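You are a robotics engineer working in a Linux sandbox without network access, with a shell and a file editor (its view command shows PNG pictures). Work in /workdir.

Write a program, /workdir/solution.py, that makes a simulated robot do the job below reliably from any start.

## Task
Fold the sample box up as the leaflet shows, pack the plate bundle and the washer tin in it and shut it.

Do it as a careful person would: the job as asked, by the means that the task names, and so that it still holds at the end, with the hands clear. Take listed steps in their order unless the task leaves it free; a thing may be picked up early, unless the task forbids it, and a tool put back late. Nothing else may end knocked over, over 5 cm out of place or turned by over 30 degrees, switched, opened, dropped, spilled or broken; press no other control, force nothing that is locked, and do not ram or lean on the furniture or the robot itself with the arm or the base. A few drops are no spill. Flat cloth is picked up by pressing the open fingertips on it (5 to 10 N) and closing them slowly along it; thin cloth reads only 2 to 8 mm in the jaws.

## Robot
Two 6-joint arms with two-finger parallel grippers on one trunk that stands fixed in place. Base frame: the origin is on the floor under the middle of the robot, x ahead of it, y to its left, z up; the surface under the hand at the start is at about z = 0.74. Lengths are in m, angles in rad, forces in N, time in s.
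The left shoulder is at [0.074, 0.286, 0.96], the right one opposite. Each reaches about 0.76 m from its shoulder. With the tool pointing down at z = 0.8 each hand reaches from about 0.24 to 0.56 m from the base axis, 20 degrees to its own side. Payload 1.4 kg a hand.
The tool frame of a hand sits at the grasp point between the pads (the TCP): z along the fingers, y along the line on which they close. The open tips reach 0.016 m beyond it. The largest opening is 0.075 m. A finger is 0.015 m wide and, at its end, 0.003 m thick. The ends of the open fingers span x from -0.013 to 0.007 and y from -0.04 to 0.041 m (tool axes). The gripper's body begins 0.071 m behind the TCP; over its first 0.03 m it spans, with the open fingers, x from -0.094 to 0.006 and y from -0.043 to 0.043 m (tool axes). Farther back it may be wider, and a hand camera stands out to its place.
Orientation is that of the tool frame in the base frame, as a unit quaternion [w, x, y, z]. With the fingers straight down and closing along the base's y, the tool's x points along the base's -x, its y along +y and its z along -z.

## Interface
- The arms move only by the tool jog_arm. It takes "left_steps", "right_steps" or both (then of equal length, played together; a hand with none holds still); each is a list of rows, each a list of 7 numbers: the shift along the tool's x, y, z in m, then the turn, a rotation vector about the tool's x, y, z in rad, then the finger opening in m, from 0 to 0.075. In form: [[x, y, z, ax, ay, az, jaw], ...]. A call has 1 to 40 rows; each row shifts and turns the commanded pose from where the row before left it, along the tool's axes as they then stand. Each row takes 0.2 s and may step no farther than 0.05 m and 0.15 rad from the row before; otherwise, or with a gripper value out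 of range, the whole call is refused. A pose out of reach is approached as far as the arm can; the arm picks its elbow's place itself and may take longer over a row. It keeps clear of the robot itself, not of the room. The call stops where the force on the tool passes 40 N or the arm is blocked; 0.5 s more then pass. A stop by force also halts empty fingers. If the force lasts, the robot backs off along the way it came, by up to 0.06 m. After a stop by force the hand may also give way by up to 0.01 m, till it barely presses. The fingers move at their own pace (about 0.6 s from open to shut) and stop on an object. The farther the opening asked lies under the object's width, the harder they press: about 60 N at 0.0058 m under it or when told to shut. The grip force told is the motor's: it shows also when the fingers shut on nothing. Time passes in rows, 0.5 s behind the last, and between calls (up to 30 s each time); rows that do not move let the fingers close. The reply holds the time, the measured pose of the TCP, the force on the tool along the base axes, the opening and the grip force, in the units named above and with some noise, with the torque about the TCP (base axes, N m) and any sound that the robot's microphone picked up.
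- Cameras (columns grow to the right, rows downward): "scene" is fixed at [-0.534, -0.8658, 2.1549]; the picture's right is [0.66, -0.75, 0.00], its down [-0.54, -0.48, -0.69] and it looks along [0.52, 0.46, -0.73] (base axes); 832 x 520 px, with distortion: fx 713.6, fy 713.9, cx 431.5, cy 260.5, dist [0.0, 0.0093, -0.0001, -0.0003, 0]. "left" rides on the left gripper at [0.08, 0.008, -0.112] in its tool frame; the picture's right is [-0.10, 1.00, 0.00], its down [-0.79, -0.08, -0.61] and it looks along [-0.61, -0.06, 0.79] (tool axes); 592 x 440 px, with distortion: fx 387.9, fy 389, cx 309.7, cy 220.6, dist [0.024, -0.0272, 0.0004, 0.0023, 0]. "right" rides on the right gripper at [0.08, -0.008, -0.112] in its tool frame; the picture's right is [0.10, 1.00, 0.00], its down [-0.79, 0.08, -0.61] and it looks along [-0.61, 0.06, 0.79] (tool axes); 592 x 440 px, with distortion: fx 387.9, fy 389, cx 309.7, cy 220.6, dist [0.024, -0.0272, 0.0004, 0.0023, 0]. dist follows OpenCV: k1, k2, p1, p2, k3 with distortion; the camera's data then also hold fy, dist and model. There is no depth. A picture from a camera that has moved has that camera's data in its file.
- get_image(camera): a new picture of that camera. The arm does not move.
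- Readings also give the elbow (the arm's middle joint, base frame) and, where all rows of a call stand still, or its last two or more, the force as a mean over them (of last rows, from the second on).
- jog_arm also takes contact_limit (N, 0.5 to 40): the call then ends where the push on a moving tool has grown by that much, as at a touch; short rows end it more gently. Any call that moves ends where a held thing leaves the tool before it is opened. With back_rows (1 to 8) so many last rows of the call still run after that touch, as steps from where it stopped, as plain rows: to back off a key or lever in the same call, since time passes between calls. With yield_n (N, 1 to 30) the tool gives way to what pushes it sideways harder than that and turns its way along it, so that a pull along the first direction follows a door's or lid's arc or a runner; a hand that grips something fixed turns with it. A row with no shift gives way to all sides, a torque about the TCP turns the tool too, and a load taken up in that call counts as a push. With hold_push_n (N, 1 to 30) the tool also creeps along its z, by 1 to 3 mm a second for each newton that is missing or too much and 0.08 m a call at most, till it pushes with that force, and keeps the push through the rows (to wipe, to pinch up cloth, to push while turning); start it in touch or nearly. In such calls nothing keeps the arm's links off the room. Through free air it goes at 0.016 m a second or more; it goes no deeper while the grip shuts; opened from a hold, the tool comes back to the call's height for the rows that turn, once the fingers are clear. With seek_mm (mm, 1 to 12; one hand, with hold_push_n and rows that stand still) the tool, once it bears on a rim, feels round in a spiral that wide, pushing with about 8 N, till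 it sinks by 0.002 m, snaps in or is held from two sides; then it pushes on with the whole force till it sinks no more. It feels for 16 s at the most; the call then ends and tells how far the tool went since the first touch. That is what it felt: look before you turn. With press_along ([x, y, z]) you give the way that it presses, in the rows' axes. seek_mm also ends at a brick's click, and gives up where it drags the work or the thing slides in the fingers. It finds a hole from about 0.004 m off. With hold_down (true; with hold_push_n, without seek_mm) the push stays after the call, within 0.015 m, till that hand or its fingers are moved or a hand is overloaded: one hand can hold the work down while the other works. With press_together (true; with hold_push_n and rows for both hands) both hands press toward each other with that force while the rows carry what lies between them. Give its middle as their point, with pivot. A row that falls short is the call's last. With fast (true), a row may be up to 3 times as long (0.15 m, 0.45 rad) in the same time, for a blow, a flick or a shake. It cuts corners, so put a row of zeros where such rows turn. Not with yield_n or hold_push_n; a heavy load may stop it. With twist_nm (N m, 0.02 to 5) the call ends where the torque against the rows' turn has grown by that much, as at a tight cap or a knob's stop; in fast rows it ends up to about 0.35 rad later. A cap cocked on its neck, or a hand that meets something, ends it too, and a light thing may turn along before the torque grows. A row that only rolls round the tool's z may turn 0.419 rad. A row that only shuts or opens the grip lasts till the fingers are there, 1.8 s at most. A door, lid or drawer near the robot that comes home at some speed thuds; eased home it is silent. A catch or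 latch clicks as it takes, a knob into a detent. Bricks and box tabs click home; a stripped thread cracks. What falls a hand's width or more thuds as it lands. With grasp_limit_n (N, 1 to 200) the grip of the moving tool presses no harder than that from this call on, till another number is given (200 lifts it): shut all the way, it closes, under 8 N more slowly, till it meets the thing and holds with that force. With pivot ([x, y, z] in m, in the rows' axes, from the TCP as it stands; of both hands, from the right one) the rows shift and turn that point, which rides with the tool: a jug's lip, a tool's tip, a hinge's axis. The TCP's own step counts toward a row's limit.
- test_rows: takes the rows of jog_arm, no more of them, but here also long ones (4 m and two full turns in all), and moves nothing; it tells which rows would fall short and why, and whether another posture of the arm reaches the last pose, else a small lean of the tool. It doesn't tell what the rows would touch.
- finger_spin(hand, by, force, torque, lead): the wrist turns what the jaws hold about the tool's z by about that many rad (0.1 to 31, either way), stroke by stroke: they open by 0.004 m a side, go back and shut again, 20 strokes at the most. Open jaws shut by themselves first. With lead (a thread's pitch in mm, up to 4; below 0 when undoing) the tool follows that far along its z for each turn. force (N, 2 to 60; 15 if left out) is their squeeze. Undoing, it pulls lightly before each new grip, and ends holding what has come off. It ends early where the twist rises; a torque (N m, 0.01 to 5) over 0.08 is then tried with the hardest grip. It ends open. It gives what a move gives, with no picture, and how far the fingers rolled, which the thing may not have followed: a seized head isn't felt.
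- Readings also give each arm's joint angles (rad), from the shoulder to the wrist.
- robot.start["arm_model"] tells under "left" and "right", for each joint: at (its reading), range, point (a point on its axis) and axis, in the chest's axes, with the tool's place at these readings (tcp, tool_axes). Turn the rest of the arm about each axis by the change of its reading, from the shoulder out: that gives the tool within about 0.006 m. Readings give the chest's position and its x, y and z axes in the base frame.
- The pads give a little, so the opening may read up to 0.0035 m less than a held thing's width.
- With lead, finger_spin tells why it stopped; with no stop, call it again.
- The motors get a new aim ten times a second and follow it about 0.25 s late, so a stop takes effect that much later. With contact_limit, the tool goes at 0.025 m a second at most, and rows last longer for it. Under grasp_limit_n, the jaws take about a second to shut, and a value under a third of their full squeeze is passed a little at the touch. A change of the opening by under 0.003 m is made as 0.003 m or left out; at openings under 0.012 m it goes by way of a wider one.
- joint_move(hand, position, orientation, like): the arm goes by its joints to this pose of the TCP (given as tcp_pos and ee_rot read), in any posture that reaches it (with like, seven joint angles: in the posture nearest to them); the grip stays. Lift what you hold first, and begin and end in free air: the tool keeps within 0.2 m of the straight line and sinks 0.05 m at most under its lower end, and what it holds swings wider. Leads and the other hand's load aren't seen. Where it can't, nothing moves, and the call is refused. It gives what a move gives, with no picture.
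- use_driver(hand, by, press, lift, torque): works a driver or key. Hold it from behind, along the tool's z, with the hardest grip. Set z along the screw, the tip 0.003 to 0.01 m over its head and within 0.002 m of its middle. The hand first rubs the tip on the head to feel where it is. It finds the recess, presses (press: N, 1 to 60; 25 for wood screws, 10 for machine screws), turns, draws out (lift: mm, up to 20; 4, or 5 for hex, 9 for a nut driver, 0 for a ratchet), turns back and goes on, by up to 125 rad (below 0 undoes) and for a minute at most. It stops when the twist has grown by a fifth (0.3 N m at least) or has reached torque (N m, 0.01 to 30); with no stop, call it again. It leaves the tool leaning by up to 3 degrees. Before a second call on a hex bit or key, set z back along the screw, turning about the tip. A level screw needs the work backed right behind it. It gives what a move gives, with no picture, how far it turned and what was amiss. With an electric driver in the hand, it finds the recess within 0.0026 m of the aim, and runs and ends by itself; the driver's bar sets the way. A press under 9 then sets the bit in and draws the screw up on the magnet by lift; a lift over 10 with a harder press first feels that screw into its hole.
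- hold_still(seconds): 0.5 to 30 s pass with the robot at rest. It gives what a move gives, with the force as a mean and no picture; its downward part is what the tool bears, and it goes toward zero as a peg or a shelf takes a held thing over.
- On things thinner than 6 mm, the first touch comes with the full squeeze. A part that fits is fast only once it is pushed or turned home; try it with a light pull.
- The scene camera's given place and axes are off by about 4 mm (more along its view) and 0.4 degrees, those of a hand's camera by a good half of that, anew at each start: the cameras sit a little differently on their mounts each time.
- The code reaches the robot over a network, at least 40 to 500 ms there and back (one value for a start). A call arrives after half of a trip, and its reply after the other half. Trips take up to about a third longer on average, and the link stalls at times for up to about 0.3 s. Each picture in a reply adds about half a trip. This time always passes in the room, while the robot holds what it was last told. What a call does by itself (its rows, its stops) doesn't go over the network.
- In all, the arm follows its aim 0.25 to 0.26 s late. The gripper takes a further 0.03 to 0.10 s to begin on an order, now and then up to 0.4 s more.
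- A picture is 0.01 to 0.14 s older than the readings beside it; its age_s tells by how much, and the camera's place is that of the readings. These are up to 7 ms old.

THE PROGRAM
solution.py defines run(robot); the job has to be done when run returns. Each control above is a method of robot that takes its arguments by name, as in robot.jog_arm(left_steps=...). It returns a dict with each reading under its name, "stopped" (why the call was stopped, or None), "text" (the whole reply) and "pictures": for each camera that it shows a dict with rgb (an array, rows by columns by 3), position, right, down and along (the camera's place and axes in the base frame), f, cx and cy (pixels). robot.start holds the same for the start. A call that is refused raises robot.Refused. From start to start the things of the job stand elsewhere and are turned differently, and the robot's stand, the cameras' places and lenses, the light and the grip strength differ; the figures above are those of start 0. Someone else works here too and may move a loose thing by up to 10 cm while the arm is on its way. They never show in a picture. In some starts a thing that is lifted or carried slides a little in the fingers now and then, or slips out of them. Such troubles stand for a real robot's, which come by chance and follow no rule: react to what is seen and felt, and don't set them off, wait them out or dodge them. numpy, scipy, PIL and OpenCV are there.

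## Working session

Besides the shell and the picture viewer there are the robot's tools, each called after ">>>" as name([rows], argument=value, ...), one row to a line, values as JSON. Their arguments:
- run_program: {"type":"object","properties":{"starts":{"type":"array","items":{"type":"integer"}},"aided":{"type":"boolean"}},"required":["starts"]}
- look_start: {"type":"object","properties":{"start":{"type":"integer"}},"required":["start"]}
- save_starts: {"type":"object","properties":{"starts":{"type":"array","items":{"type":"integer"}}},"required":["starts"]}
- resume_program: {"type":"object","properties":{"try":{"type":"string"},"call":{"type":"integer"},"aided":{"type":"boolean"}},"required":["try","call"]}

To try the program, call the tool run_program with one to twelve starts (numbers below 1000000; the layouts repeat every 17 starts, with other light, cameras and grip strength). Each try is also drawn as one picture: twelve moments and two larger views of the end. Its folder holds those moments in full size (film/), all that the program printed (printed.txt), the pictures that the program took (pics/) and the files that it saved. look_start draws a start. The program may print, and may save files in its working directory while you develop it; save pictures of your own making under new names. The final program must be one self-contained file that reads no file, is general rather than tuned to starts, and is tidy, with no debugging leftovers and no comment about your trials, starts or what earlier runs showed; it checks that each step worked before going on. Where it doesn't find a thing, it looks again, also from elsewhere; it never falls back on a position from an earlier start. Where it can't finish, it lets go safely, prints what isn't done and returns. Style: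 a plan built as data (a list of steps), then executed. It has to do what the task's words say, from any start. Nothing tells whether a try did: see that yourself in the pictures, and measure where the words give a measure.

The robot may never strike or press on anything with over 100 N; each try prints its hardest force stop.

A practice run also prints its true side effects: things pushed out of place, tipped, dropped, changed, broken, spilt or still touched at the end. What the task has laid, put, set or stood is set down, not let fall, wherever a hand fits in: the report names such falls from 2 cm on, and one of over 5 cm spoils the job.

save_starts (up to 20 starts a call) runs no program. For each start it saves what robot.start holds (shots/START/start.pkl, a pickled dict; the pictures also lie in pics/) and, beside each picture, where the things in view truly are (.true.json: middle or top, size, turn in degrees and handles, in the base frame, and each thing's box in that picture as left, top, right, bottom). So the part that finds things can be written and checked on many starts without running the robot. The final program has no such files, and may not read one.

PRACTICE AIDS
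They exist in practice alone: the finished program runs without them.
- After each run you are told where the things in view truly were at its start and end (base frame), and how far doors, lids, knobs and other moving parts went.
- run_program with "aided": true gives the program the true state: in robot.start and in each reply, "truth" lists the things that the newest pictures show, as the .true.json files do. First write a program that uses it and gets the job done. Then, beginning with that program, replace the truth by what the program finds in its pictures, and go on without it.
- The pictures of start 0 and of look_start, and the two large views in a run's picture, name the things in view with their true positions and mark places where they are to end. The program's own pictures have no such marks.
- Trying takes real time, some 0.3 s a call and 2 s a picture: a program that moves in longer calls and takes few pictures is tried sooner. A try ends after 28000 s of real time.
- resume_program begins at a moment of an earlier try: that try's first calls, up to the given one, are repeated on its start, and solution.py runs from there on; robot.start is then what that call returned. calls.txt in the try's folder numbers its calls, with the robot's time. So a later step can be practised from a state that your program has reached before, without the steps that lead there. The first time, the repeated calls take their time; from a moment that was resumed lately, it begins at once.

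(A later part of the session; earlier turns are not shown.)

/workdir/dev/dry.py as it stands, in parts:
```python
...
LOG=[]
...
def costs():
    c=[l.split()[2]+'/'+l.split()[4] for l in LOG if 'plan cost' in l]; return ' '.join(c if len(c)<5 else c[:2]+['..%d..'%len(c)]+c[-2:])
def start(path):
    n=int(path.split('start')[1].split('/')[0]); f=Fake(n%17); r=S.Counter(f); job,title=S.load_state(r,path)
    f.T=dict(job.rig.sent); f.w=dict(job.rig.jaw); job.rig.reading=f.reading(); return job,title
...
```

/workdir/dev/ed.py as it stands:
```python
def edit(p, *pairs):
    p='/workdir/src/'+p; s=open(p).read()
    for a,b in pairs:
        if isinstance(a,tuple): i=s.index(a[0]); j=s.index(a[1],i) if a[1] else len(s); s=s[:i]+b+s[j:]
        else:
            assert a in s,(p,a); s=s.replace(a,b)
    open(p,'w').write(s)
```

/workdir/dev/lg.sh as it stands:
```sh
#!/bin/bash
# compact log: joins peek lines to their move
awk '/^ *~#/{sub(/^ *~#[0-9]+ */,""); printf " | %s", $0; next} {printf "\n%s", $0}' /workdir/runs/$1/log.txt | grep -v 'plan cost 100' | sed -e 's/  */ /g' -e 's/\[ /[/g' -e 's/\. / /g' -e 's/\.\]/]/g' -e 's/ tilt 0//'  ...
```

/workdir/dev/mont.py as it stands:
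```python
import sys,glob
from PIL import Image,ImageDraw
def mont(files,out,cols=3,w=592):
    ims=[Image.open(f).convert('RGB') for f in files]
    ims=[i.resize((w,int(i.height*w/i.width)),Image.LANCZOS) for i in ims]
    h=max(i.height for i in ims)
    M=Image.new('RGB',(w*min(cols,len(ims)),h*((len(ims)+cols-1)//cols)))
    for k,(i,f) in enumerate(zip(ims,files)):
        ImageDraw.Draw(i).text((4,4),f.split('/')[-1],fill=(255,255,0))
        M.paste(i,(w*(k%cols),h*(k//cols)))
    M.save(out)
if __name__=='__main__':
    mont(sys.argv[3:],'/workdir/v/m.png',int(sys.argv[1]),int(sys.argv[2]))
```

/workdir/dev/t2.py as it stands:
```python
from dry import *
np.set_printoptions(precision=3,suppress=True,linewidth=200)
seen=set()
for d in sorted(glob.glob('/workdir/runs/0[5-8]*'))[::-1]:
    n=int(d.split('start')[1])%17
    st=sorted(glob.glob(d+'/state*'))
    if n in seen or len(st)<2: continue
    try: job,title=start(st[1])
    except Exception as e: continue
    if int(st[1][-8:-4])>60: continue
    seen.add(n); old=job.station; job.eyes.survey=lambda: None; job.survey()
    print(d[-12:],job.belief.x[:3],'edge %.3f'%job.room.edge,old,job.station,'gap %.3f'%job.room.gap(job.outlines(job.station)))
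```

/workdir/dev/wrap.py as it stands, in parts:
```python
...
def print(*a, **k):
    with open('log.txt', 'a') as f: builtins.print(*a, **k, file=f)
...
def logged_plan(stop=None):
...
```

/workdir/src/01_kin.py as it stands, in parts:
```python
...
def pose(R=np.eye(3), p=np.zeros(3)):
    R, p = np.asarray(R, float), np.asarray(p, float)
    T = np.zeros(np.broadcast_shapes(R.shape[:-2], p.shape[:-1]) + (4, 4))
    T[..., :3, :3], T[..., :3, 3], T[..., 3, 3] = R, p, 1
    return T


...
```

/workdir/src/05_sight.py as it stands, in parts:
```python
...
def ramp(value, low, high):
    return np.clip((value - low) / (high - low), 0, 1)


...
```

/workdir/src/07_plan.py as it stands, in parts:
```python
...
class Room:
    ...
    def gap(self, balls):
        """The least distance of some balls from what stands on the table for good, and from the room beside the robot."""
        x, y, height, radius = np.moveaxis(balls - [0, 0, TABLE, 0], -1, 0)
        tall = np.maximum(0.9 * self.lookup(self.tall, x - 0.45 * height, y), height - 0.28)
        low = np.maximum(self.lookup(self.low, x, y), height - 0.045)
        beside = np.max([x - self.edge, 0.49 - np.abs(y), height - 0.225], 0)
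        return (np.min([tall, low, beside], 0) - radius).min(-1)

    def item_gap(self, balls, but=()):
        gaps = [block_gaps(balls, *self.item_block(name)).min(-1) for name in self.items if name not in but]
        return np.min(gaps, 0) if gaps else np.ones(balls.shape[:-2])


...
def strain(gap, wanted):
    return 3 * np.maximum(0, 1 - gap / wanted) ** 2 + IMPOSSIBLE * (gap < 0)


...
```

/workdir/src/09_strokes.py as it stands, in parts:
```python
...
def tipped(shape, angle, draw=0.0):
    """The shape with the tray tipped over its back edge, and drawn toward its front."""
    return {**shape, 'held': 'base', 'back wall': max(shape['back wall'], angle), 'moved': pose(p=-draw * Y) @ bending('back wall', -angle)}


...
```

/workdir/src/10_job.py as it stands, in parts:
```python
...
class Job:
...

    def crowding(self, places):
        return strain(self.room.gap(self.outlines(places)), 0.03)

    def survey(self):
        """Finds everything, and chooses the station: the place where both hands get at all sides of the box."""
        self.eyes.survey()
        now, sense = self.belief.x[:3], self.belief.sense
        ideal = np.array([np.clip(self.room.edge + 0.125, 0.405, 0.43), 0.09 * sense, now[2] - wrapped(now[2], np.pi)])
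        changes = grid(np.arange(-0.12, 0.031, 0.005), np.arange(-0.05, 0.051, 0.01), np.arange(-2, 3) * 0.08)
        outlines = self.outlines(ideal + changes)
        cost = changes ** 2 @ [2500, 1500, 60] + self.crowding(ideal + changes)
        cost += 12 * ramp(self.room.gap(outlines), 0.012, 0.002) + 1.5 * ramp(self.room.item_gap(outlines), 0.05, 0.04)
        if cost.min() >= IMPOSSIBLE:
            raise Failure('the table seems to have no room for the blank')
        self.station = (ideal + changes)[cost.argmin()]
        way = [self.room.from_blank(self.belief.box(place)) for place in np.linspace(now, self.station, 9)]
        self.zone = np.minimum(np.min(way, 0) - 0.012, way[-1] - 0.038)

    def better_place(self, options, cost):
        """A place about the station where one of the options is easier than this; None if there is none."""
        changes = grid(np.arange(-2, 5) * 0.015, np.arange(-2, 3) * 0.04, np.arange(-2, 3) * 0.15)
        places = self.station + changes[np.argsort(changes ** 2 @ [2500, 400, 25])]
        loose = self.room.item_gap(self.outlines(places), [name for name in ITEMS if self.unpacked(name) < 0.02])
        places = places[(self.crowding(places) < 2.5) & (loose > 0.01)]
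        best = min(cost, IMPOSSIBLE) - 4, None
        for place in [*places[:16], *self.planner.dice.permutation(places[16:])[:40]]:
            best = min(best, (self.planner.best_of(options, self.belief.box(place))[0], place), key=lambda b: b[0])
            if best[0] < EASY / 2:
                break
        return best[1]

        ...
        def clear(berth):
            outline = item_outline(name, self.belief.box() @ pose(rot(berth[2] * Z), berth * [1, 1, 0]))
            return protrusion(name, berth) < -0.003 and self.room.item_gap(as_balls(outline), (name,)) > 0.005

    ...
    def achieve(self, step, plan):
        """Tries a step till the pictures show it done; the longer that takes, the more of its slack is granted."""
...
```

View /workdir/runs/088_start15/film.png

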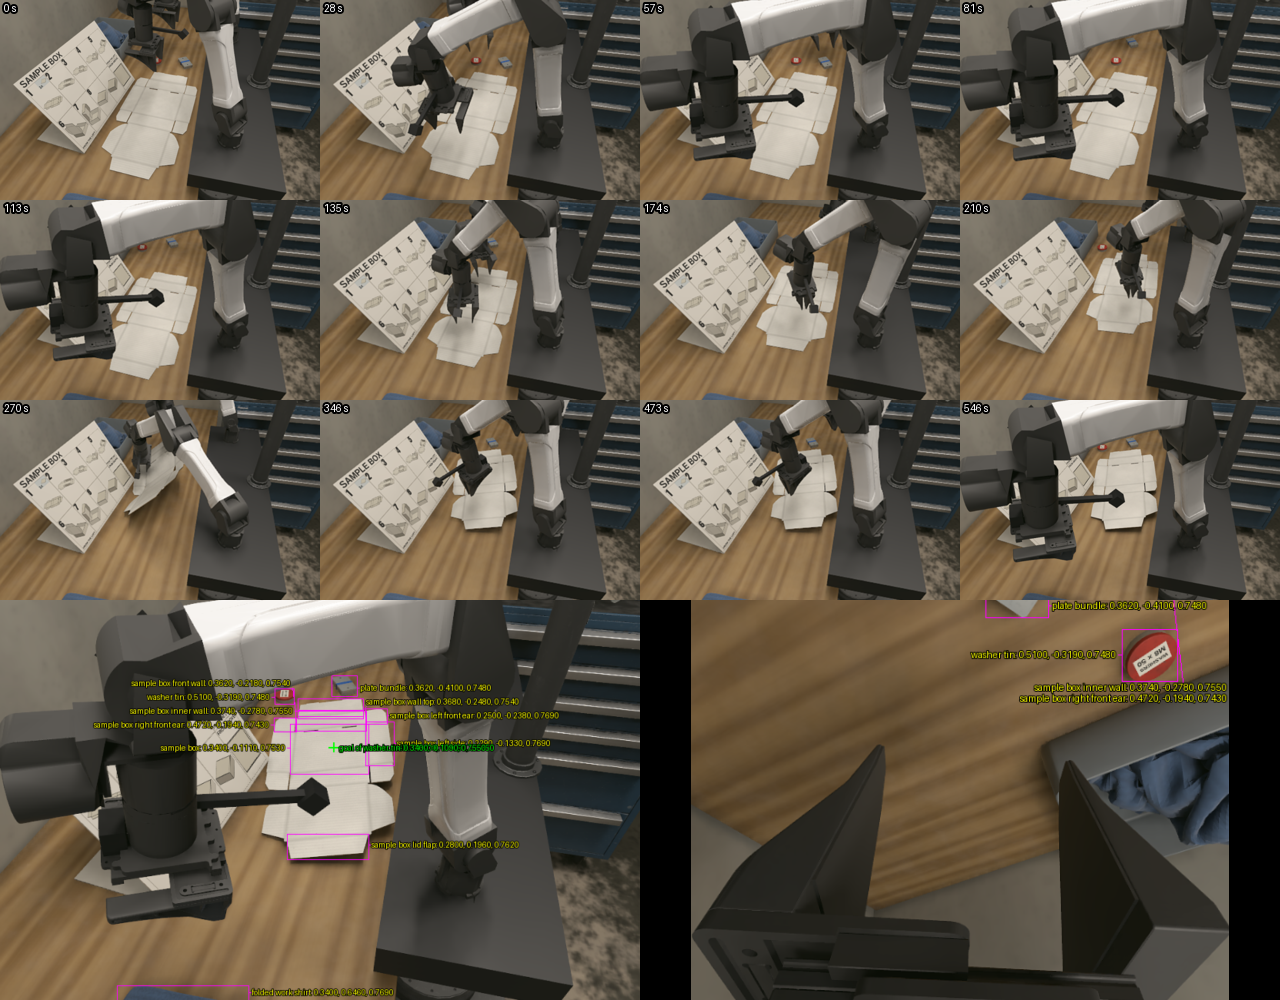

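```bash
cd /workdir && cat src/02_body.py | sed -n 1,56p; sed -n '59,63p' runs/088_start15/calls.txt | cut -c1-700; grep -n "#61" runs/088_start15/log.txt | cut -c1-900; cat src/06_rig.py
```

```text
# ---------------------------------------------------------------- the robot's shape, as balls (x, y, z, radius)

def row_of_balls(a, b, r0, r1, n):
    return np.linspace(np.r_[a, r0], np.r_[b, r1], n)


UPPER_ARM = row_of_balls([0, 0, 0.09], [0, 0, 0.264], 0.042, 0.042, 5)
FOREARM = np.vstack([row_of_balls([0, 0, 0.01], [0.05, 0, 0.06], 0.045, 0.04, 3),
                     row_of_balls([0.09, 0, 0.06], [0.245, 0, 0.06], 0.033, 0.038, 6)])
WRIST = np.array([[0.025, 0, 0.04, 0.035], [0.074, 0, 0.055, 0.036], [0.074, 0, 0.075, 0.036]])
PALM = np.vstack([row_of_balls([-0.044, 0, -0.185], [-0.044, 0, -0.115], 0.034, 0.034, 4),
                  row_of_balls([0.005, 0, -0.124], [0.065, 0, -0.122], 0.009, 0.009, 5), [[0.088, 0, -0.122, 0.018]]]
                 + [row_of_balls([-0.082, y, -0.085], [-0.006, y, -0.085], 0.016, 0.016, 4) for y in (-0.03, 0, 0.03)])
FINGER = np.vstack([row_of_balls([0.003, 0.002, 0.013], [0.0, 0.008, -0.064], 0.003, 0.009, 9),
                    row_of_balls([-0.004, 0.002, 0.013], [-0.036, 0.005, -0.032], 0.003, 0.006, 7),
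                    row_of_balls([-0.048, 0.007, -0.046], [-0.086, 0.008, -0.062], 0.007, 0.009, 4), [[-0.025, 0.007, -0.055, 0.01]]])


def as_balls(points, radius=0.0):
    return np.concatenate([points, np.full(points.shape[:-1] + (1,), radius)], -1)


def placed(T, balls):
    P = apply(T, balls[:, :3])
    return np.concatenate([P, np.broadcast_to(balls[:, 3:], P.shape[:-1] + (1,))], -1)


def hand_balls(jaw):
    finger = FINGER + [0, jaw / 2, 0, 0]
    return np.vstack([finger, finger * [1, -1, 1, 1], PALM])


def arm_balls(hand, q, jaw):
    F = chain(hand, q)
    return np.concatenate([placed(F[6], hand_balls(jaw)), placed(F[3], WRIST), placed(F[2], FOREARM), placed(F[1], UPPER_ARM)], -2)


def ball_gap(A, B):
    """The least distance between two sets of balls."""
    a, b = A[..., :3], B[..., :3]
    d = (a * a).sum(-1)[..., None] + (b * b).sum(-1)[..., None, :] - 2 * a @ np.swapaxes(b, -1, -2)
    return (np.sqrt(np.maximum(d, 0)) - A[..., 3:] - B[..., None, :, 3]).min((-1, -2))


def block_gaps(balls, T, half):
    """The distance of each ball from a block with this pose and these half sizes."""
    d = np.abs((balls[..., :3] - T[:3, 3]) @ T[:3, :3]) - half
    return np.linalg.norm(np.maximum(d, 0), axis=-1) + np.minimum(d.max(-1), 0) - balls[..., 3]


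def trunk_gap(balls):
    shelf = block_gaps(balls, pose(p=[0, 0, 0.865]), [0.171, 0.45, 0.028]).min(-1)
    mast = (np.hypot(balls[..., 0] + 0.02, balls[..., 1]) - np.where(balls[..., 2] < 0.86, 0.13, 0.06) - balls[..., 3]).min(-1)
    return np.minimum(shelf, mast)
59 134.9 s get_image
60 135.3 s get_image
61 139.6 s jog_arm
62 140.5 s joint_move
63 141.5 s joint_move
78:  !! #61 stopped in row 17 (left hand): the force on the tool passed its limit at 40 N (the readings are from


# ---------------------------------------------------------------- moving the arms

MOST_LEAD = 0.1, 0.29
Aim = namedtuple('Aim', 'pose jaw force at step', defaults=(NONE, END, 0.02))


def tips_at(R, point, across=0.0):
    """The tool pose that puts the finger ends (or the point that far across them) there."""
    return pose(R, point - R @ END - R[..., 1] * np.asarray(across)[..., None])


def shifted(aim, shift):
    return aim._replace(pose=pose(p=shift) @ aim.pose)


def blend(A, B, share):
    """Poses between A and B; the finger ends go straight."""
    R = A[:3, :3] @ rot(share[:, None] * rotvec(A[:3, :3].T @ B[:3, :3]))
    a, b = apply(A, END), apply(B, END)
    return tips_at(R, a + share[:, None] * (b - a))


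def lead(hand, q, force, at):
    """How far the joints must be asked beyond their places for a point of the tool to exert a force, and what share
    of the force they can be asked for."""
    frames = chain(hand, q)
    point = frames[6][..., :3, 3] + (frames[6][..., :3, :3] @ at[..., None])[..., 0]
    extra = torques(frames, point, force) * (1 / STIFFNESS + FLEX)
    change = fk(hand, q + extra) - frames[6]
    far, turned = np.linalg.norm(change[..., :3, 3], axis=-1), np.linalg.norm(change[..., :3, :3], axis=(-1, -2)) / np.sqrt(2)
    share = 1 / np.maximum(1, np.maximum(far / MOST_LEAD[0], turned / MOST_LEAD[1]))
    return extra * share[..., None], share


def joint_paths(ways):
    """Postures, a row apart, that lead each hand of {hand: [postures]} through its own, all ending together."""
    marks = {h: np.r_[0, np.cumsum(np.abs(np.diff(qs, axis=0) * [1.4, 1.4, 1.4, 1, 1, 1]).max(1) + 1e-6)] for h, qs in ways.items()}
    share = np.linspace(0, 1, 2 + int(max(m[-1] for m in marks.values()) / 0.12))
    return {h: np.stack([np.interp(share * marks[h][-1], marks[h], q) for q in np.transpose(qs)], 1) for h, qs in ways.items()}


class Rig:
    """Moves the soft arms to true poses: it asks for as much more as friction and the wanted force take up."""

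    def __init__(self, robot, belief):
        self.robot, self.belief, self.reading, self.carrying, self.clicks = robot, belief, robot.start, None, 0
        self.jaw = {h: min(0.075, self.opening(h)) for h in SIDE}
        self.sent, self.q, self.lag, self.aim = {}, {}, {}, {}
        self.settle()

    def call(self, control, **arguments):
        self.reading = getattr(self.robot, control)(**arguments)
        self.clicks += sum(line.count('click') for line in self.reading['text'].split('\n') if line.startswith('heard'))

    def opening(self, hand):
        return self.reading[hand + '_grip_width']

    def joints(self, hand):
        return ik(hand, read_pose(self.reading, hand))[0]

    def tool(self, hand):
        load = STIFFNESS * (ik(hand, self.sent[hand])[0] - self.joints(hand))
        return self.belief.tool(hand, self.joints(hand) - FLEX * load)

    def miss(self, hand):
        """How far the working finger's end is from where it is meant to be."""
        aim = self.aim[hand]
        return apply(self.tool(hand), aim.at) - apply(aim.pose, aim.at)

    def anchor(self, hand):
        """Makes the commanded pose that of the readings."""
        T = self.sent[hand] = read_pose(self.reading, hand)
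        x, y, z, w = Rotation.from_matrix(T[:3, :3]).as_quat()
        with suppress(self.robot.Refused):
            self.call('joint_move', hand=hand, position=T[:3, 3].tolist(), orientation=[w, x, y, z])

    def settle(self):
        """Takes the arms as they stand."""
        for h in SIDE:
            self.anchor(h)
            self.q[h], self.lag[h] = ik(h, self.sent[h])[0], np.zeros(6)
            self.aim[h] = Aim(self.belief.tool(h, self.q[h]), self.jaw[h])

    def commands(self, hand, qs, loads):
        out = []
        for q, extra in zip(qs, lead(hand, qs, loads[:, :3], loads[:, 3:])[0]):
            self.lag[hand] = np.clip(self.lag[hand] + 4 * (q - self.q[hand]), -DEAD_BAND, DEAD_BAND)
            self.q[hand] = q
            out.append(np.clip(q + extra + self.lag[hand], LIMITS[:, 0] + 0.01, LIMITS[:, 1] - 0.01))
        return fk(hand, np.array(out))

    def rows(self, goals):
        """Splits {hand: [(pose, opening)]} into rows: the goal's number, {hand: row} and {hand: pose after it}."""
        at = {h: self.sent[h] for h in goals}
        for number, goal in enumerate(zip(*goals.values())):
            steps = [as_vector(inv(at[h]) @ T) for h, (T, _) in zip(goals, goal)]
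            count = 1 + int(max(max(np.linalg.norm(s[:3]) / 0.045, np.linalg.norm(s[3:]) / 0.14) for s in steps))
            for poses in zip(*(blend(at[h], T, np.arange(1, count + 1) / count) for h, (T, _) in zip(goals, goal))):
                row = {h: as_vector(inv(at[h]) @ T).tolist() + [float(jaw)] for h, T, (_, jaw) in zip(goals, poses, goal)}
                at = dict(zip(goals, poses))
                yield number, row, at

    def send(self, goals, **options):
        """Commands {hand: [(pose, opening)]}. A stop because card left a grip drops the push of both hands;
        that is taken up again."""
        rows = list(self.rows(goals))
        for first in range(0, len(rows), 40):
            part = rows[first:first + 40]
            self.call('jog_arm', **{h + '_steps': [row[h] for _, row, _ in part] for h in goals}, **options)
            why = self.reading['stopped'] or ('out of reach' if 'out of reach' in self.reading['text'] else None)
            stop_row = re.search(r'in row (\d+)', why or '')
            number, row, at = part[min(int(stop_row.group(1)), len(part)) - 1 if stop_row else -1]
            for h in goals:
                self.sent[h], self.jaw[h] = at[h], row[h][6]
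            if why and 'left the tool' in why and not self.carrying:
                pushes = {h: [(self.sent[h], self.jaw[h])] * 2 for h in SIDE}
                for h in SIDE:
                    self.anchor(h)
                self.send(pushes)
                return self.send({h: goal[number:] for h, goal in goals.items()}, **options)
            if why:
                self.settle()
                raise Failure('an arm was stopped: ' + why)

    def move(self, ways, **options):
        """Leads the hands through {hand: [aims]} in straight lines, in step with each other."""
        poses, jaws, loads = ({h: [] for h in ways} for _ in range(3))
        at = dict(self.aim)
        for aims in zip(*ways.values()):
            count = np.ceil(max(max(np.linalg.norm(apply(aim.pose, END) - apply(at[h].pose, END)) / aim.step,
                                    np.linalg.norm(as_vector(inv(at[h].pose) @ aim.pose)[3:]) / 0.12,
                                    np.linalg.norm(aim.force - at[h].force) / 3, 1) for h, aim in zip(ways, aims)))
            share = np.arange(1, count + 1) / count
            for h, aim in zip(ways, aims):
                now, at[h] = at[h], aim
                poses[h] += list(blend(now.pose, aim.pose, share))
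                jaws[h] += list(now.jaw + share * (aim.jaw - now.jaw))
                loads[h] += list(np.linspace(np.r_[now.force, now.at], np.r_[aim.force, aim.at], len(share) + 1)[1:])
        postures = {h: self.belief.joints(h, np.array(poses[h])) for h in ways}
        if min(margin.min() for _, margin in postures.values()) < 0:
            raise Failure('a hand cannot reach')
        self.aim = at
        self.send({h: list(zip(self.commands(h, postures[h][0], np.array(loads[h])), jaws[h])) for h in ways}, **options)

    def swing(self, paths, aims):
        """Leads the hands by their joints along {hand: postures} to {hand: aim}."""
        self.aim = {**self.aim, **aims}
        self.send({h: [(T, aims[h].jaw) for T in self.commands(h, qs[1:], np.zeros((len(qs) - 1, 6)))] for h, qs in paths.items()})

    def grip(self, hand, jaw, rows=4, **options):
        """Opens or shuts the fingers where they stand."""
        self.aim[hand] = self.aim[hand]._replace(jaw=jaw)
        self.send({hand: [(self.sent[hand], jaw)] * rows}, **options)
        return self.opening(hand)

    def wait(self, seconds):
        self.call('hold_still', seconds=seconds)
```

```bash
cd /workdir && python3 dev/mont.py 2 640 runs/088_start15/film/08_270s.png runs/088_start15/film/11_546s.png runs/088_start15/pics/129_right.png runs/088_start15/pics/130_left.png
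```

```text
(no output)
```

View /workdir/v/m.png

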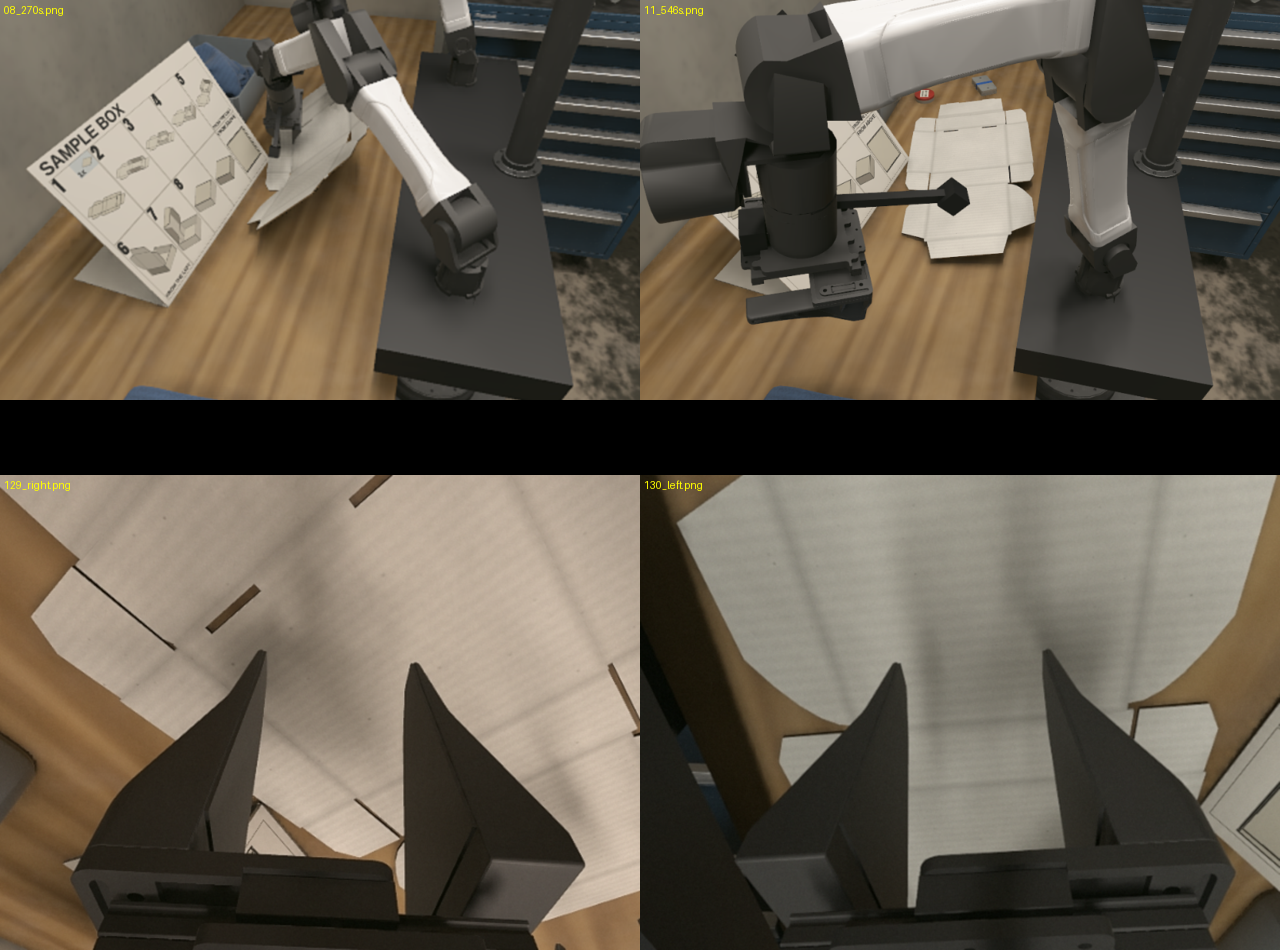

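```bash
cd /workdir/dev && python3 - <<'E'
from ed import edit
edit('02_body.py',
("pose(p=[0, 0, 0.865]), [0.171, 0.45, 0.028])","pose(p=[0, 0, 0.865]), SHELF)"),
("""[[-0.025, 0.007, -0.055, 0.01]]])
""","""[[-0.025, 0.007, -0.055, 0.01]]])
SHELF = np.array([0.171, 0.45, 0.028])
"""))
edit('10_job.py',
("""    def crowding(self, places):
        return strain(self.room.gap(self.outlines(places)), 0.03)
""","""    def clearance(self, places):
        \"\"\"How far the box is from what stands beside it, and from the trunk's shelf, which it must pass when tipped.\"\"\"
        outlines = self.outlines(places)
        return np.minimum(self.room.gap(outlines), outlines[..., 0].min(-1) - SHELF[0])
"""),
("""        outlines = self.outlines(ideal + changes)
        cost = changes ** 2 @ [2500, 1500, 60] + self.crowding(ideal + changes)
        cost += 12 * ramp(self.room.gap(outlines), 0.012, 0.002) + 1.5 * ramp(self.room.item_gap(outlines), 0.05, 0.04)
""","""        gaps = self.clearance(ideal + changes)
        cost = changes ** 2 @ [2500, 1500, 60] + strain(gaps, 0.03) + 12 * ramp(gaps, 0.012, 0.002)
        cost += 1.5 * ramp(self.room.item_gap(self.outlines(ideal + changes)), 0.05, 0.04)
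"""),
("(self.crowding(places) < 2.5)","(self.clearance(places) > 0.003)"),
)
E
cd ..; dev/mk.sh dev/wrap.py dev/full.py; cd dev; python3 t2.py | grep -E "t15|t3 |t7"; cat > t3.py <<'E'
from dry import *
job,title=start('/workdir/runs/088_start15/'+sorted(os.listdir('/workdir/runs/088_start15'),key=lambda f:(not f.startswith('state'),f))[1])
job.eyes.survey=lambda: None; job.survey(); print(job.station)
plan=S.logged_plan()
for step in plan[[s.title for s in plan].index(title):]:
    LOG.clear(); t=time.process_time(); ok=job.achieve(step._replace(tries=2 if "pack" in step.title else 1),plan)
    if LOG: print(step.title, ok, costs(), (job.belief.x[:3]*[1000,1000,57.3]).round(), ' '.join(l for l in LOG if l.startswith(step.title)),flush=True)
    if not ok: break
E
timeout 560 python3 t3.py
```

```text
2368 solution.py
s/088_start3 [ 0.397 -0.065  0.735] edge 0.215 [ 0.405 -0.09  -0.   ] [ 0.405 -0.09  -0.   ] gap 0.076
/088_start15 [ 0.328  0.076 -0.047] edge 0.131 [ 0.33 -0.11  0.08] [ 0.325 -0.09   0.   ] gap 0.011
s/080_start7 [0.277 0.124 3.633] edge 0.140 [0.4   0.09  3.142] [0.4   0.09  3.142] gap 0.028
[ 0.3 -0.1  0. ]
move the plate bundle aside True 0.0/48 [328.  76.  -3.] 
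move the washer tin aside True 0.0/120 [328.  76.  -3.] 
slide the blank into reach True 0.0/0 0.0/0 [325. -90.   0.] 
crack the far side False 100.0/None 100.0/None 100.0/None 100.0/None [325. -90.   0.] crack the far side: the hands find no room for it
```

```bash
cd /workdir && W=200 dev/lg.sh 088_start6 | grep -v "^ fit" | sed -n '/crack the front wall attempt 0/,/crack the far wing attempt 0/p' | head -70
```

```text
=== #154 382s crack the front wall attempt 0
 plan cost 0.7 option 8 of 12 {'r': ([0.0, -0.56, -0.83], [0.0, 0.83, -0.56]), 'l': ([0.06, 0.19, -0.98], [0.27, 0.94, 0.2])} at [407.6 88.7] 2.1s
 #158 l aim [-0 -113.6 4.6] miss [2.2 2.2 -0.1] F [-0 0.8 22.1] w29.9
 #159 r aim [93.6 -0.6 104.1] miss [-1.6 -1.4 -3.4] F [1.2 4.1 -2.8] w2.0
 #161 r aim [108.2 24.2 118.3] miss [-1.8 -1 0.5] F [-0.7 -1.6 -0.4] w40.0
 #162 l aim [-0 -113.6 74.6] miss [0.1 1.4 0.1] F [-0.2 -0.4 -0.1] w29.9
 #165 416s cpu51 base [407.8 88.1 178.8] err None tilt None
 fw 8 ns 76 nfe 88 nbe 88 fs 76 ffe 85 fbe 86
=== #165 416s roll the front wall over attempt 0
 plan cost 3.2 option 0 of 2 {'l': ([0.34, 0.03, -0.94], [0.94, 0.08, 0.34]), 'r': ([0.0, -0.64, -0.76], [0.0, 0.76, -0.64])} at [405 50] 0.2s
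 plan cost 0.0 option 0 of 12 {'l': ([-0.0, 0.0, -1.0], [0.86, -0.51, -0.0]), 'r': ([0.0, -0.0, -1.0], [0.0, 1.0, -0.0])} at [407.8 88.1] 0.6s
 #169 l aim [3.3 -8.8 73 ] miss [1.9 0.8 -2.7] F [-1.6 2 0 ] w49.9
 #169 r aim [-2.9 261.1 73 ] miss [-1.3 0.2 0.5] F [-0.5 1.1 -0.5] w49.9
 #172 430s cpu54 base [406.7 56.8 179.2] err None tilt None
 fw 9 ns 77 nfe 88 nbe 89 fs 75 ffe 83 fbe 85
 plan cost 3.5 option 0 of 2 {'l': ([0.34, 0.03, -0.94], [0.94, 0.08, 0.34]), 'r': ([0.0, -0.64, -0.76], [0.0, 0.76, -0.64])} at [406.7 56.8] 0.2s
 #176 r aim [-86.5 45 36.1] miss [-3.1 -1.1 0.8] F [-1.6 -2 9 ] w2.0
 #177 l aim [42 -207.8 2.7] miss [2.9 1.9 1.8] F [-0.7 -0.5 3.6] w0.0
 #178 l aim [42 -43.6 80.6] miss [2.5 4.6 3.4] F [1.2 -1.4 6.3] w54.2
 plan cost 0.7 option 0 of 2 {'l': ([0.34, 0.03, -0.94], [0.94, 0.08, 0.34]), 'r': ([0.0, -0.48, -0.88], [0.0, 0.88, -0.48])} at [406.8 56.1] 0.1s
 #179 r aim [-86.5 45 101.1] miss [-3.3 1.3 -0.1] F [-2.7 -1.3 0.2] w40.0
 #181 r aim [86.5 45 35.8] miss [0.8 0.5 -2.3] F [-0.3 1.8 11.3] w2.0
 !! #182 stopped in row 13 (left hand): the held thing left the tool; the commanded pose is now the measured 
 #186 l aim [42 -61 16.7] miss [0.3 8.8 3.7] F [-0.1 2.3 2.8] w28.4
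 #187 l grip 0 -> 8.4
 #188 l grip 0 -> 9.0
 #189 l aim [-76.9 -87.6 56 ] miss [4.2 5.9 7.8] F [-3.2 1.4 27 ] w9.0
 #190 l grip 20 -> 20.0
 #191 l aim [42 -63 92.7] miss [0 -0.3 -0.9] F [-0.5 -0 -0.3] w29.0
 #192 r aim [86.5 45 100.8] miss [-0.9 0.6 -0.9] F [-0.8 -0.4 -0.7] w40.0
 #198 487s cpu64 base [408.5 54.3 179.4] err None tilt None
 fw 47 wt 70 iw 43 ns 83 nfe 86 nbe 88 fs 85 ffe 83 fbe 85
=== #198 487s roll the front wall over attempt 1
 plan cost 2.5 option 0 of 2 {'l': ([0.34, 0.03, -0.94], [0.94, 0.08, 0.34]), 'r': ([0.0, -0.64, -0.76], [0.0, 0.76, -0.64])} at [408.5 54.3] 0.1s
 #202 r aim [-86.5 45 36.1] miss [-0.8 0.1 -2.1] F [-2.3 -1.7 11.1] w2.0
 #203 l aim [42 -38.1 48.2] miss [-1.3 1.5 5.7] F [0.8 -4.1 5.3] w45.2
 plan cost 1.0 option 0 of 2 {'l': ([0.34, 0.03, -0.94], [0.94, 0.08, 0.34]), 'r': ([0.0, -0.56, -0.83], [0.0, 0.83, -0.56])} at [408 54.1] 0.1s
 #204 r aim [-86.5 45 101.1] miss [0.3 0.5 -1 ] F [2 0.5 -1.3] w40.0
 ** #205 right hand out of reach, approached as far as the arm can: row 2 (row 2: the arm would meet the other arm; short by 0.00
roll the front wall over: an arm was stopped: out of reach
 #210 l aim [36.6 -58 84.4] miss [-0.5 -0.3 -1.1] F [1.3 -0.2 -0.4] w44.9
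 #211 l aim [29.6 -59 113.5] miss [-0.4 -0.7 -0.2] F [0.4 0.5 -0.5] w44.9
 #214 521s cpu67 base [409.1 33.9 180.9] err None tilt None
 fw 47 wt 56 iw 58 ns 83 nfe 86 nbe 87 fs 86 ffe 83 fbe 85
=== #214 521s roll the front wall over attempt 2
 plan cost 3.4 option 0 of 2 {'l': ([0.34, 0.03, -0.94], [0.94, 0.08, 0.34]), 'r': ([0.0, -0.64, -0.76], [0.0, 0.76, -0.64])} at [409.1 33.9] 0.1s
 #218 r aim [-86.5 45 36.1] miss [0.4 0.2 -0.9] F [-1.3 -1.8 8.3] w2.0
 #219 l aim [42 -38.1 48.2] miss [1.4 2.4 -2.1] F [2.7 -3.2 2.6] w45.2
 plan cost 3.0 option 0 of 2 {'l': ([0.34, 0.03, -0.94], [0.94, 0.08, 0.34]), 'r': ([0.0, -0.48, -0.88], [0.0, 0.88, -0.48])} at [408.4 34.4] 0.1s
 #220 r aim [-86.5 45 101.1] miss [0.5 0 -1.4] F [-0.6 0.1 0.1] w40.0
 #222 r aim [86.5 45 35.8] miss [1.6 0.4 -1.4] F [0.7 -0 11.8] w2.0
 #223 l aim [42 -61 16.7] miss [-4.8 10.5 1.1] F [-2.8 2.2 1.7] w30.7
 #224 l grip 0 -> 8.7
 #225 l grip 0 -> 9.3
 #226 l aim [-76.9 -87.6 56 ] miss [-0.1 12.1 5.9] F [-1.6 3.6 27 ] w9.6
 ** #227 heard: click, click
 #227 l grip 20 -> 19.7
 #228 l aim [42 -63 92.7] miss [0.8 1.4 -0.1] F [0.4 -0.2 -0.5] w29.0
 #229 r aim [86.5 45 100.8] miss [-0.7 1.3 1.6] F [0.6 0.5 -0.9] w40.0
 #232 566s cpu69 base [409.2 25 181.7] err None tilt None
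 nbe 87 fbe 84
=== #232 566s crack the far wing attempt 0
```

```bash
cd /workdir && sed -n '110,250p' src/07_plan.py; sed -n 1,115p src/03_card.py; cat dev/why.py
```

```text
        index, count = np.arange(balls.shape[-2]), len(FINGER)
        ends = (index < 2 * count) & (FINGER[index % count, 2] > -0.004) & bool(touches)
        gap = np.minimum((balls[..., ~ends, 2] - balls[..., ~ends, 3] - TABLE).min(-1), self.room.item_gap(balls, touches))
        lowest = (balls[..., 2] - balls[..., 3]).reshape(-1, len(index)).min(0)
        for name, (T, half) in zip(PANELS, panel_blocks(box, shape or self.belief.shape)):
            used = ~(index < 2 * count if name in touches else ends) & (lowest < T[2, 3] + np.abs(T[2, :3]) @ half + 0.03)
            if used.any():
                gap = np.minimum(gap, block_gaps(balls[..., used, :], T, half).min(-1))
        return gap

    def free_gap(self, balls):
        gaps = [self.work_gap(balls, self.belief.box(), {**self.belief.shape, 'held': name}) for name in self.belief.rests]
        return np.min([self.room_gap(balls)] + gaps, 0)

    def resting(self, hand):
        return self.belief.body(hand, self.rig.q[hand], self.rig.aim[hand].jaw)

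    def rate(self, hand, stroke, box, keep=40):
        """The best stances for a stroke, their costs, and the arm's shape at each key, as it is and as it is commanded."""
        poses = np.stack([key_pose(box, stroke.stances, key) for key in stroke.keys], 1)
        q, margin = self.belief.joints(hand, poses)
        extra, share = lead(hand, q, np.array([box[:3, :3] @ key.force for key in stroke.keys]), END)
        asked = q + extra
        spare = np.minimum(asked - LIMITS[:, 0], LIMITS[:, 1] - asked).min(-1)
        cost = stroke.costs + 8 * (1 - share.min(1)) ** 2 + strain(np.minimum(margin, spare + 0.1).min(1) - 0.04, 0.2)
        cost += IMPOSSIBLE * any(key.force[2] < -8 and apply(box, key.point)[0] < self.room.edge + 0.008 for key in stroke.keys)
        cost += self.whim * self.dice.random(len(cost))
        fit = np.argsort(cost)[:5 * keep]
        room, work, shapes = 1.0, 1.0, []
        for i, key in enumerate(stroke.keys):
            balls, ahead = arm_balls(hand, ik(hand, poses[fit, i])[0], key.jaw), arm_balls(hand, asked[fit, i], key.jaw)
            room = np.minimum(room, np.minimum(self.room_gap(balls), trunk_gap(ahead) - 0.006))
            work = np.minimum(work, self.work_gap(balls, box, key.shape, stroke.touches))
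            shapes.append(np.concatenate([balls, ahead], 1).astype(np.float32))
        cost = cost[fit] + strain(room, 0.025) + strain(work, 0.008)
        best = np.argsort(cost)[:keep]
        return stroke.stances[fit[best]], cost[best], np.stack(shapes, 1)[best]

    def choose(self, strokes, box, worst=IMPOSSIBLE):
        """The cost and the stances of {hand: stroke}. A second hand stays at its last key if it is one that lets go later;
        else both go in step."""
        (hand, stroke), *rest = strokes.items()
        stances, costs, shapes = self.rate(hand, stroke, box)
        if not rest or costs.min() >= worst:
            return costs.min(), {hand: stances[costs.argmin()]}
        others, other_costs, other_shapes = self.rate(*rest[0], box, 80)
        if rest[0][1].leave:
            count = len(stroke.keys)
            shapes, other_shapes = shapes[:, [0, -1, *range(count)]], other_shapes[:, [0, 0] + [-1] * count]
        bounds = costs[:, None] + other_costs + strain(ball_gap(shapes[:, None, ::4, ::7], other_shapes[:, ::4, ::7]).min(-1) - 0.004, 0.026)
        best = worst, None
        for i, j in zip(*np.unravel_index(np.argsort(bounds, None)[:200], bounds.shape)):
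            if bounds[i, j] < best[0]:
                cost = costs[i] + other_costs[j] + crossing(shapes[i], other_shapes[j])
                best = min(best, (cost, {hand: stances[i], OTHER[hand]: others[j]}), key=lambda b: b[0])
        return best

    def best_of(self, options, box):
        """The cost, the strokes and the stances of the best of [{hand: stroke}]."""
        best = IMPOSSIBLE, None, None
        for strokes in options:
            cost, stances = self.choose(strokes, box, best[0])
            if cost < best[0]:
                best = cost, strokes, stances
            if best[0] < 0.4:
                break
        return best

    def aim(self, stance, key):
        box = self.belief.box()
        force = box[:3, :3] @ key.force
        if key.point[2] < 0.004 and apply(box, key.point)[0] < self.room.edge + 0.004:
            force = force * [1, 1, 0]
        return Aim(key_pose(box, stance, key), key.jaw, force, END + self.belief.sense * key_across(stance, key) * Y, key.step)

    def viewpoints(self, hand, target, views, jaw, other):
        """The poses from which a hand's camera looks at a point, for views as in CALIBRATIONS, their postures and costs."""
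        azimuths, distances, leans, cants = views.T[..., None]
        R = frame(-Z + 0 * leans, rot(azimuths * SIDE[hand] * Z) @ X) @ rot(leans * Y) @ rot(cants * SIDE[hand] * X)
        T = pose(R, target - distances * (R @ GAZE) - R @ self.belief.lens(hand)[:3, 3])
        q, margin = self.belief.joints(hand, T)
        balls = arm_balls(hand, ik(hand, T)[0], jaw)
        cost = strain(margin - 0.05, 0.2) + strain(self.free_gap(balls) - 0.015, 0.03)
        if other:
            cost += strain(ball_gap(balls, arm_balls(OTHER[hand], ik(OTHER[hand], other.pose)[0], other.jaw)) - 0.02, 0.06)
        return T, q, cost

    def viewpoint(self, hand, target, view, other):
        """A free aim close to that of a view."""
        changes = grid(np.arange(-4, 5) * 0.25, [0, 0.04, 0.08, 0.13], [-0.15, 0, 0.15, 0.3], [0])
        T, _, cost = self.viewpoints(hand, target, changes + view, 0.075, other)
        cost += changes ** 2 @ [1, 40, 6, 0]
        return Aim(T[cost.argmin()], 0.075) if cost.min() < IMPOSSIBLE else PARK[hand]

    def slack(self, hand, paths, jaw, other):
        """By how much each path is clearer than it has to be; toward its ends it need be no clearer than they are."""
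        balls = self.belief.body(hand, paths, max(jaw, self.rig.aim[hand].jaw))
        gaps = np.minimum(self.free_gap(balls), ball_gap(balls, other))
        share, wanted = np.linspace(0, 1, gaps.shape[-1]), 0.045 if self.rig.carrying == hand else 0.025
        ends = np.minimum(wanted, gaps[..., [0, -1]] - 0.2 * np.abs(gaps[..., [0, -1]])) - wanted
        return (gaps - wanted + 0.002 - ends[..., :1] * ramp(share, 0.25, 0) - ends[..., 1:] * ramp(share, 0.75, 1)).min(-1)

    def route(self, hand, goal, jaw):
        """Postures that lead clear of everything to the goal, straight or by way of one between; None if there are none."""
        start, other, share = self.rig.q[hand], self.resting(OTHER[hand]), np.linspace(0, 1, 25)[:, None]
        if ball_gap(self.belief.body(hand, goal, jaw), other) < 0.003:
            return None
        if self.slack(hand, start + share * (goal - start), jaw, other) > 0:
            return [start, goal]
        best = -0.012, None
        for spread in (0.15, 0.25, 0.35, 0.5, 0.7):
            vias = (start + goal) / 2 + spread * (self.dice.normal(size=(30, 6)) * [0.7, 0.7, 0.7, 1, 0.7, 0.7] + [0, -1, 0, 0, 0, 0])
            vias = np.clip(vias, LIMITS[:, 0] + 0.15, LIMITS[:, 1] - 0.15)
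            vias = vias[ik(hand, fk(hand, vias))[1] > 0.1, None]
            slack = self.slack(hand, start + ramp(share, 0, 0.5) * (vias - start) + ramp(share, 0.5, 1) * (goal - vias), jaw, other)
            best = max(best, (slack.max(), [start, vias[slack.argmax(), 0], goal]), key=lambda b: b[0])
            if best[0] > 0:
                break
        return best[1]

    def travel(self, aims):
        """Brings the hands to {hand: aim}: together if the straight ways are free, else one after the other."""
        rig, legs = self.rig, list(aims.items())
        if len(aims) == 2:
            paths = joint_paths({h: [rig.q[h], self.belief.joints(h, aim.pose)[0]] for h, aim in legs})
            if all(self.slack(h, paths[h], aim.jaw, self.belief.body(OTHER[h], paths[OTHER[h]], 0.075)) > 0 for h, aim in legs):
                return rig.swing(paths, aims)
        aside = OTHER[legs[0][0]]
        for order in (legs, legs[::-1], [(aside, PARK[aside])] + legs):
            for hand, aim in order:
                if rig.aim[hand] is not aim:
                    postures = self.route(hand, self.belief.joints(hand, aim.pose)[0], aim.jaw)
                    if postures is None:
                        break
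                    rig.swing(joint_paths({hand: postures}), {hand: aim})
            else:
                return
        raise Failure('a hand finds no free way')


# ---------------------------------------------------------------- the box
# Its frame has the origin in the middle of the base, y toward the lid and x toward the robot.

CARD = 0.003
Panel = namedtuple('Panel', 'parent hinge out outline')


def flat_blank():
    """Each panel with a point of its crease, the way from there to its far edge, and its outline (drawn in mm)."""
    def both(half):
        return half + [(-x, y) for x, y in half[::-1]]

    drawn = {'base': (None, (0, 0), (0, 1), both([(86.5, -81.6), (86.5, 81.6)])),
             'front wall': ('base', (0, -81.6), (0, -1), both([(87.5, -81.6), (87.5, -136.7)])),
             'wall top': ('front wall', (0, -136.7), (0, -1), both([(86, -136.7), (84.6, -143.3)])),
             'inner wall': ('wall top', (0, -143.3), (0, -1), both([(84.6, -143.3), (81.3, -198.2), (65, -198.2),
                                                                    (62.5, -201.5), (33.5, -201.5), (31, -198.2)])),
             'back wall': ('base', (0, 81.6), (0, 1), both([(83.3, 81.6), (83.3, 136.6)])),
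             'lid': ('back wall', (0, 136.6), (0, 1), both([(83.3, 136.6), (83.3, 289.6)])),
             'flap': ('lid', (0, 289.6), (0, 1), both([(77.5, 289.6), (66, 336)]))}
    side = [(86.5, -78.2), (141.8, -78.2), (141.8, 78.2), (86.5, 78.2)]
    wing = [(82.2, 143.5), (90, 145), (98, 150.5), (108, 159), (116, 170), (129.5, 194), (129.5, 265), (82.2, 282.5)]
    ear = [(89.5, 78.2), (89.5, 138.3), (131, 138.3), (140.3, 119.5), (140.3, 78.2)]
    for s, which in ((1, 'near'), (-1, 'far')):
        drawn[which + ' side'] = 'base', (86.5 * s, 0), (s, 0), np.multiply(side, (s, 1))
        drawn[which + ' wing'] = 'lid', (82.2 * s, 213), (s, 0), np.multiply(wing, (s, 1))
        for e, end in ((-1, 'front'), (1, 'back')):
            drawn['%s %s ear' % (which, end)] = which + ' side', (114.9 * s, 78.2 * e), (0, e), np.multiply(ear, (s, e))
    return {name: Panel(parent, np.r_[np.array(hinge) / 1000, CARD / 2], np.r_[out, 0.0], np.array(outline) / 1000)
            for name, (parent, hinge, out, outline) in drawn.items()}


PANELS = flat_blank()
CREASES = list(PANELS)[1:]
FRONT = ('front wall', 'wall top', 'inner wall')
TRAY = FRONT + ('near side', 'far side', 'near front ear', 'far front ear')


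def crease_axis(name):
    return np.cross(PANELS[name].out, Z)


def width(name):
    panel = PANELS[name]
    return 0.057 if name == 'inner wall' else ((panel.outline - panel.hinge[:2]) @ panel.out[:2]).max()


def bending(name, degrees):
    R = rot(np.radians(degrees)[..., None] * crease_axis(name))
    return pose(R, PANELS[name].hinge - R @ PANELS[name].hinge)


def panel_poses(shape):
    """For each panel, what carries its points from the flat blank to the box folded by {crease: degrees}. The panel
    named under 'held' stays where it lay, unless all is carried on by a pose under 'moved'."""
    poses = {'base': np.eye(4)}
    for name in CREASES:
        poses[name] = poses[PANELS[name].parent] @ bending(name, shape[name])
    back = shape.get('moved', np.eye(4)) @ inv(poses[shape['held']])
    return {name: back @ T for name, T in poses.items()}


def stacked_poses(shape):
    return np.stack(np.broadcast_arrays(*panel_poses(shape).values()), -3)


def panel_blocks(box, shape):
    blocks = []
    for name, T in panel_poses(shape).items():
        low, high = PANELS[name].outline.min(0), PANELS[name].outline.max(0)
        blocks.append((box @ T @ pose(p=np.r_[(low + high) / 2, CARD / 2]), np.r_[(high - low) / 2, CARD / 2]))
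    return blocks


def blank_drawing():
    """The flat blank at 0.5 mm a cell, each panel filled with its number."""
    drawing = np.full((1400, 1400), -1, np.int32)
    for number, panel in enumerate(PANELS.values()):
        cv2.fillPoly(drawing, [np.round(panel.outline * 2000 + 700).astype(np.int32)], number)
    return drawing


DRAWING = blank_drawing()


def panel_at(points):
    cells = np.clip(points[..., :2] * 2000 + 700.5, 0, 1399).astype(int)
    return DRAWING[cells[..., 1], cells[..., 0]]


def outline_points(step):
    """Points along all panels' outlines: where, which way is out, whose they are, and which panel lies beyond (-1 for none)."""
    found = []
    for number, panel in enumerate(PANELS.values()):
        corners, following = panel.outline, np.roll(panel.outline, -1, 0)
        sense = np.sign((corners[:, 0] * following[:, 1] - corners[:, 1] * following[:, 0]).sum())
        for a, b in zip(corners, following):
            count = int(np.linalg.norm(b - a) / step)
            out = sense * np.cross(np.r_[unit(b - a), 0], Z)
            found += [(np.r_[a + (b - a) * (i + 0.5) / count, CARD / 2], out, number) for i in range(count)]
    points, outs, owners = (np.array(column) for column in zip(*found))
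    return points, outs, owners, panel_at(points + 0.001 * outs)


EDGE, EDGE_OUT, EDGE_OWNER, EDGE_BEYOND = outline_points(0.007)
EDGE_CUT, EDGE_CREASE = EDGE_BEYOND < 0, np.maximum(EDGE_OWNER, EDGE_BEYOND) - 1
OWNED = np.eye(len(PANELS))[EDGE_OWNER]
EDGE_LEVER = ((EDGE - OWNED @ [panel.hinge for panel in PANELS.values()]) * (OWNED @ [panel.out for panel in PANELS.values()])).sum(-1)


def box_outline(shape):
    """The outline points of the folded box, in its frame."""
    return (stacked_poses(shape)[EDGE_OWNER] @ np.c_[EDGE, np.ones(len(EDGE))][..., None])[:, :3, 0]
from dry import *
def why(job, hand, stroke, box=None, top=3):
    pl=job.planner; b=job.belief; box=b.box() if box is None else box
    q,margin=b.joints(hand,np.stack([S.key_pose(box,stroke.stances,k) for k in stroke.keys],1))
    extra,share=S.lead(hand,q,np.array([box[:3,:3]@k.force for k in stroke.keys]),S.END); asked=q+extra
    spare=np.minimum(asked-S.LIMITS[:,0],S.LIMITS[:,1]-asked).min(-1); m=np.minimum(margin,spare+0.1)
    room=np.array([pl.room.gap(S.arm_balls(hand,q[:,i],k.jaw)) for i,k in enumerate(stroke.keys)]).T
    trunk=np.array([np.minimum(S.trunk_gap(S.arm_balls(hand,q[:,i],k.jaw))-0.008,S.trunk_gap(S.arm_balls(hand,asked[:,i],k.jaw))-0.006) for i,k in enumerate(stroke.keys)]).T
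    work=np.array([pl.work_gap(S.arm_balls(hand,q[:,i],k.jaw),box,k.shape,stroke.touches) for i,k in enumerate(stroke.keys)]).T
    soft=lambda g,w:3*np.maximum(0,1-g/w)**2+5*(g<0)
    cost=stroke.costs+8*(1-share.min(1))**2+soft(m.min(1)-0.04,0.2)+soft(np.minimum(room,trunk).min(1),0.025)+soft(work.min(1),0.008)
    for s in np.argsort(cost)[:top]:
        i=work[s].argmin(); k=stroke.keys[i]; balls=S.arm_balls(hand,q[s,i],k.jaw)
        near=sorted((round(float(S.block_gaps(balls,T,h).min())*1000),n,int(S.block_gaps(balls,T,h).argmin())) for n,(T,h) in zip(S.PANELS,S.panel_blocks(box,k.shape or b.shape)))[:3]
        print(hand,'cost %.1f'%cost[s],'z',stroke.stances[s][:,2].round(2).tolist(),'x',stroke.stances[s][:,0].round(2).tolist(),'margin %.2f@%d'%(m[s].min(),m[s].argmin()),'share %.2f'%share[s].min(),'room %.0f@%d trunk %.0f@%d work %.0f@%d'%(room[s].min()*1000,room[s].argmin(),trunk[s].min()*1000,trunk[s].argmin(),work[s].min()*1000,i),near if work[s].min()<0.004 else '')
class Got(Exception): pass
def options_for(job,step):
    old=S.Planner.best_of
    def grab(self,options,box): raise Got(options)
    S.Planner.best_of=grab
    try: step.action(job,*step.arguments)
    except Got as g: return g.args[0]
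    finally: S.Planner.best_of=old
SHAPES={}
def shape_before(title):
    sh={n:0.0 for n in S.CREASES}
    for st in S.make_plan():
        if st.title==title: return sh,st
        a=st.arguments; f=st.action.__name__
        sh.update({a[0]:14} if f in('pry','hoist') else {a[0]:82} if f=='stand_up' else {a[0]:0.6*a[2]} if f=='fold_in' else {a[0]:85} if f=='tuck' else {n:90 for n in S.FRONT+('near side','far side','near front ear','far front ear')} if f=='roll' else {'back wall':40} if f=='tilt' else {})
def setup(run,title,place=None):
    job,_=start(sorted(glob.glob(f'/workdir/runs/{run}/state*.pkl'))[1]); job.belief.x[:3]=job.station if place is None else place
    for n in list(job.room.items):
        if job.in_the_way(n)>0 and 'pack' not in title: del job.room.items[n]
    sh,st=shape_before(title); job.belief.assume(sh); job.belief.rests=['back wall' if title=='set the tray down' else 'base']; return job,st
if __name__=='__main__':
    job,st=setup(sys.argv[1],sys.argv[2]); 
    for o in options_for(job,st)[:int(sys.argv[3]) if len(sys.argv)>3 else 2]:
        print('option',job.planner.choose(o,job.belief.box())[0])
        for h,s in o.items(): why(job,h,s,top=2)
```

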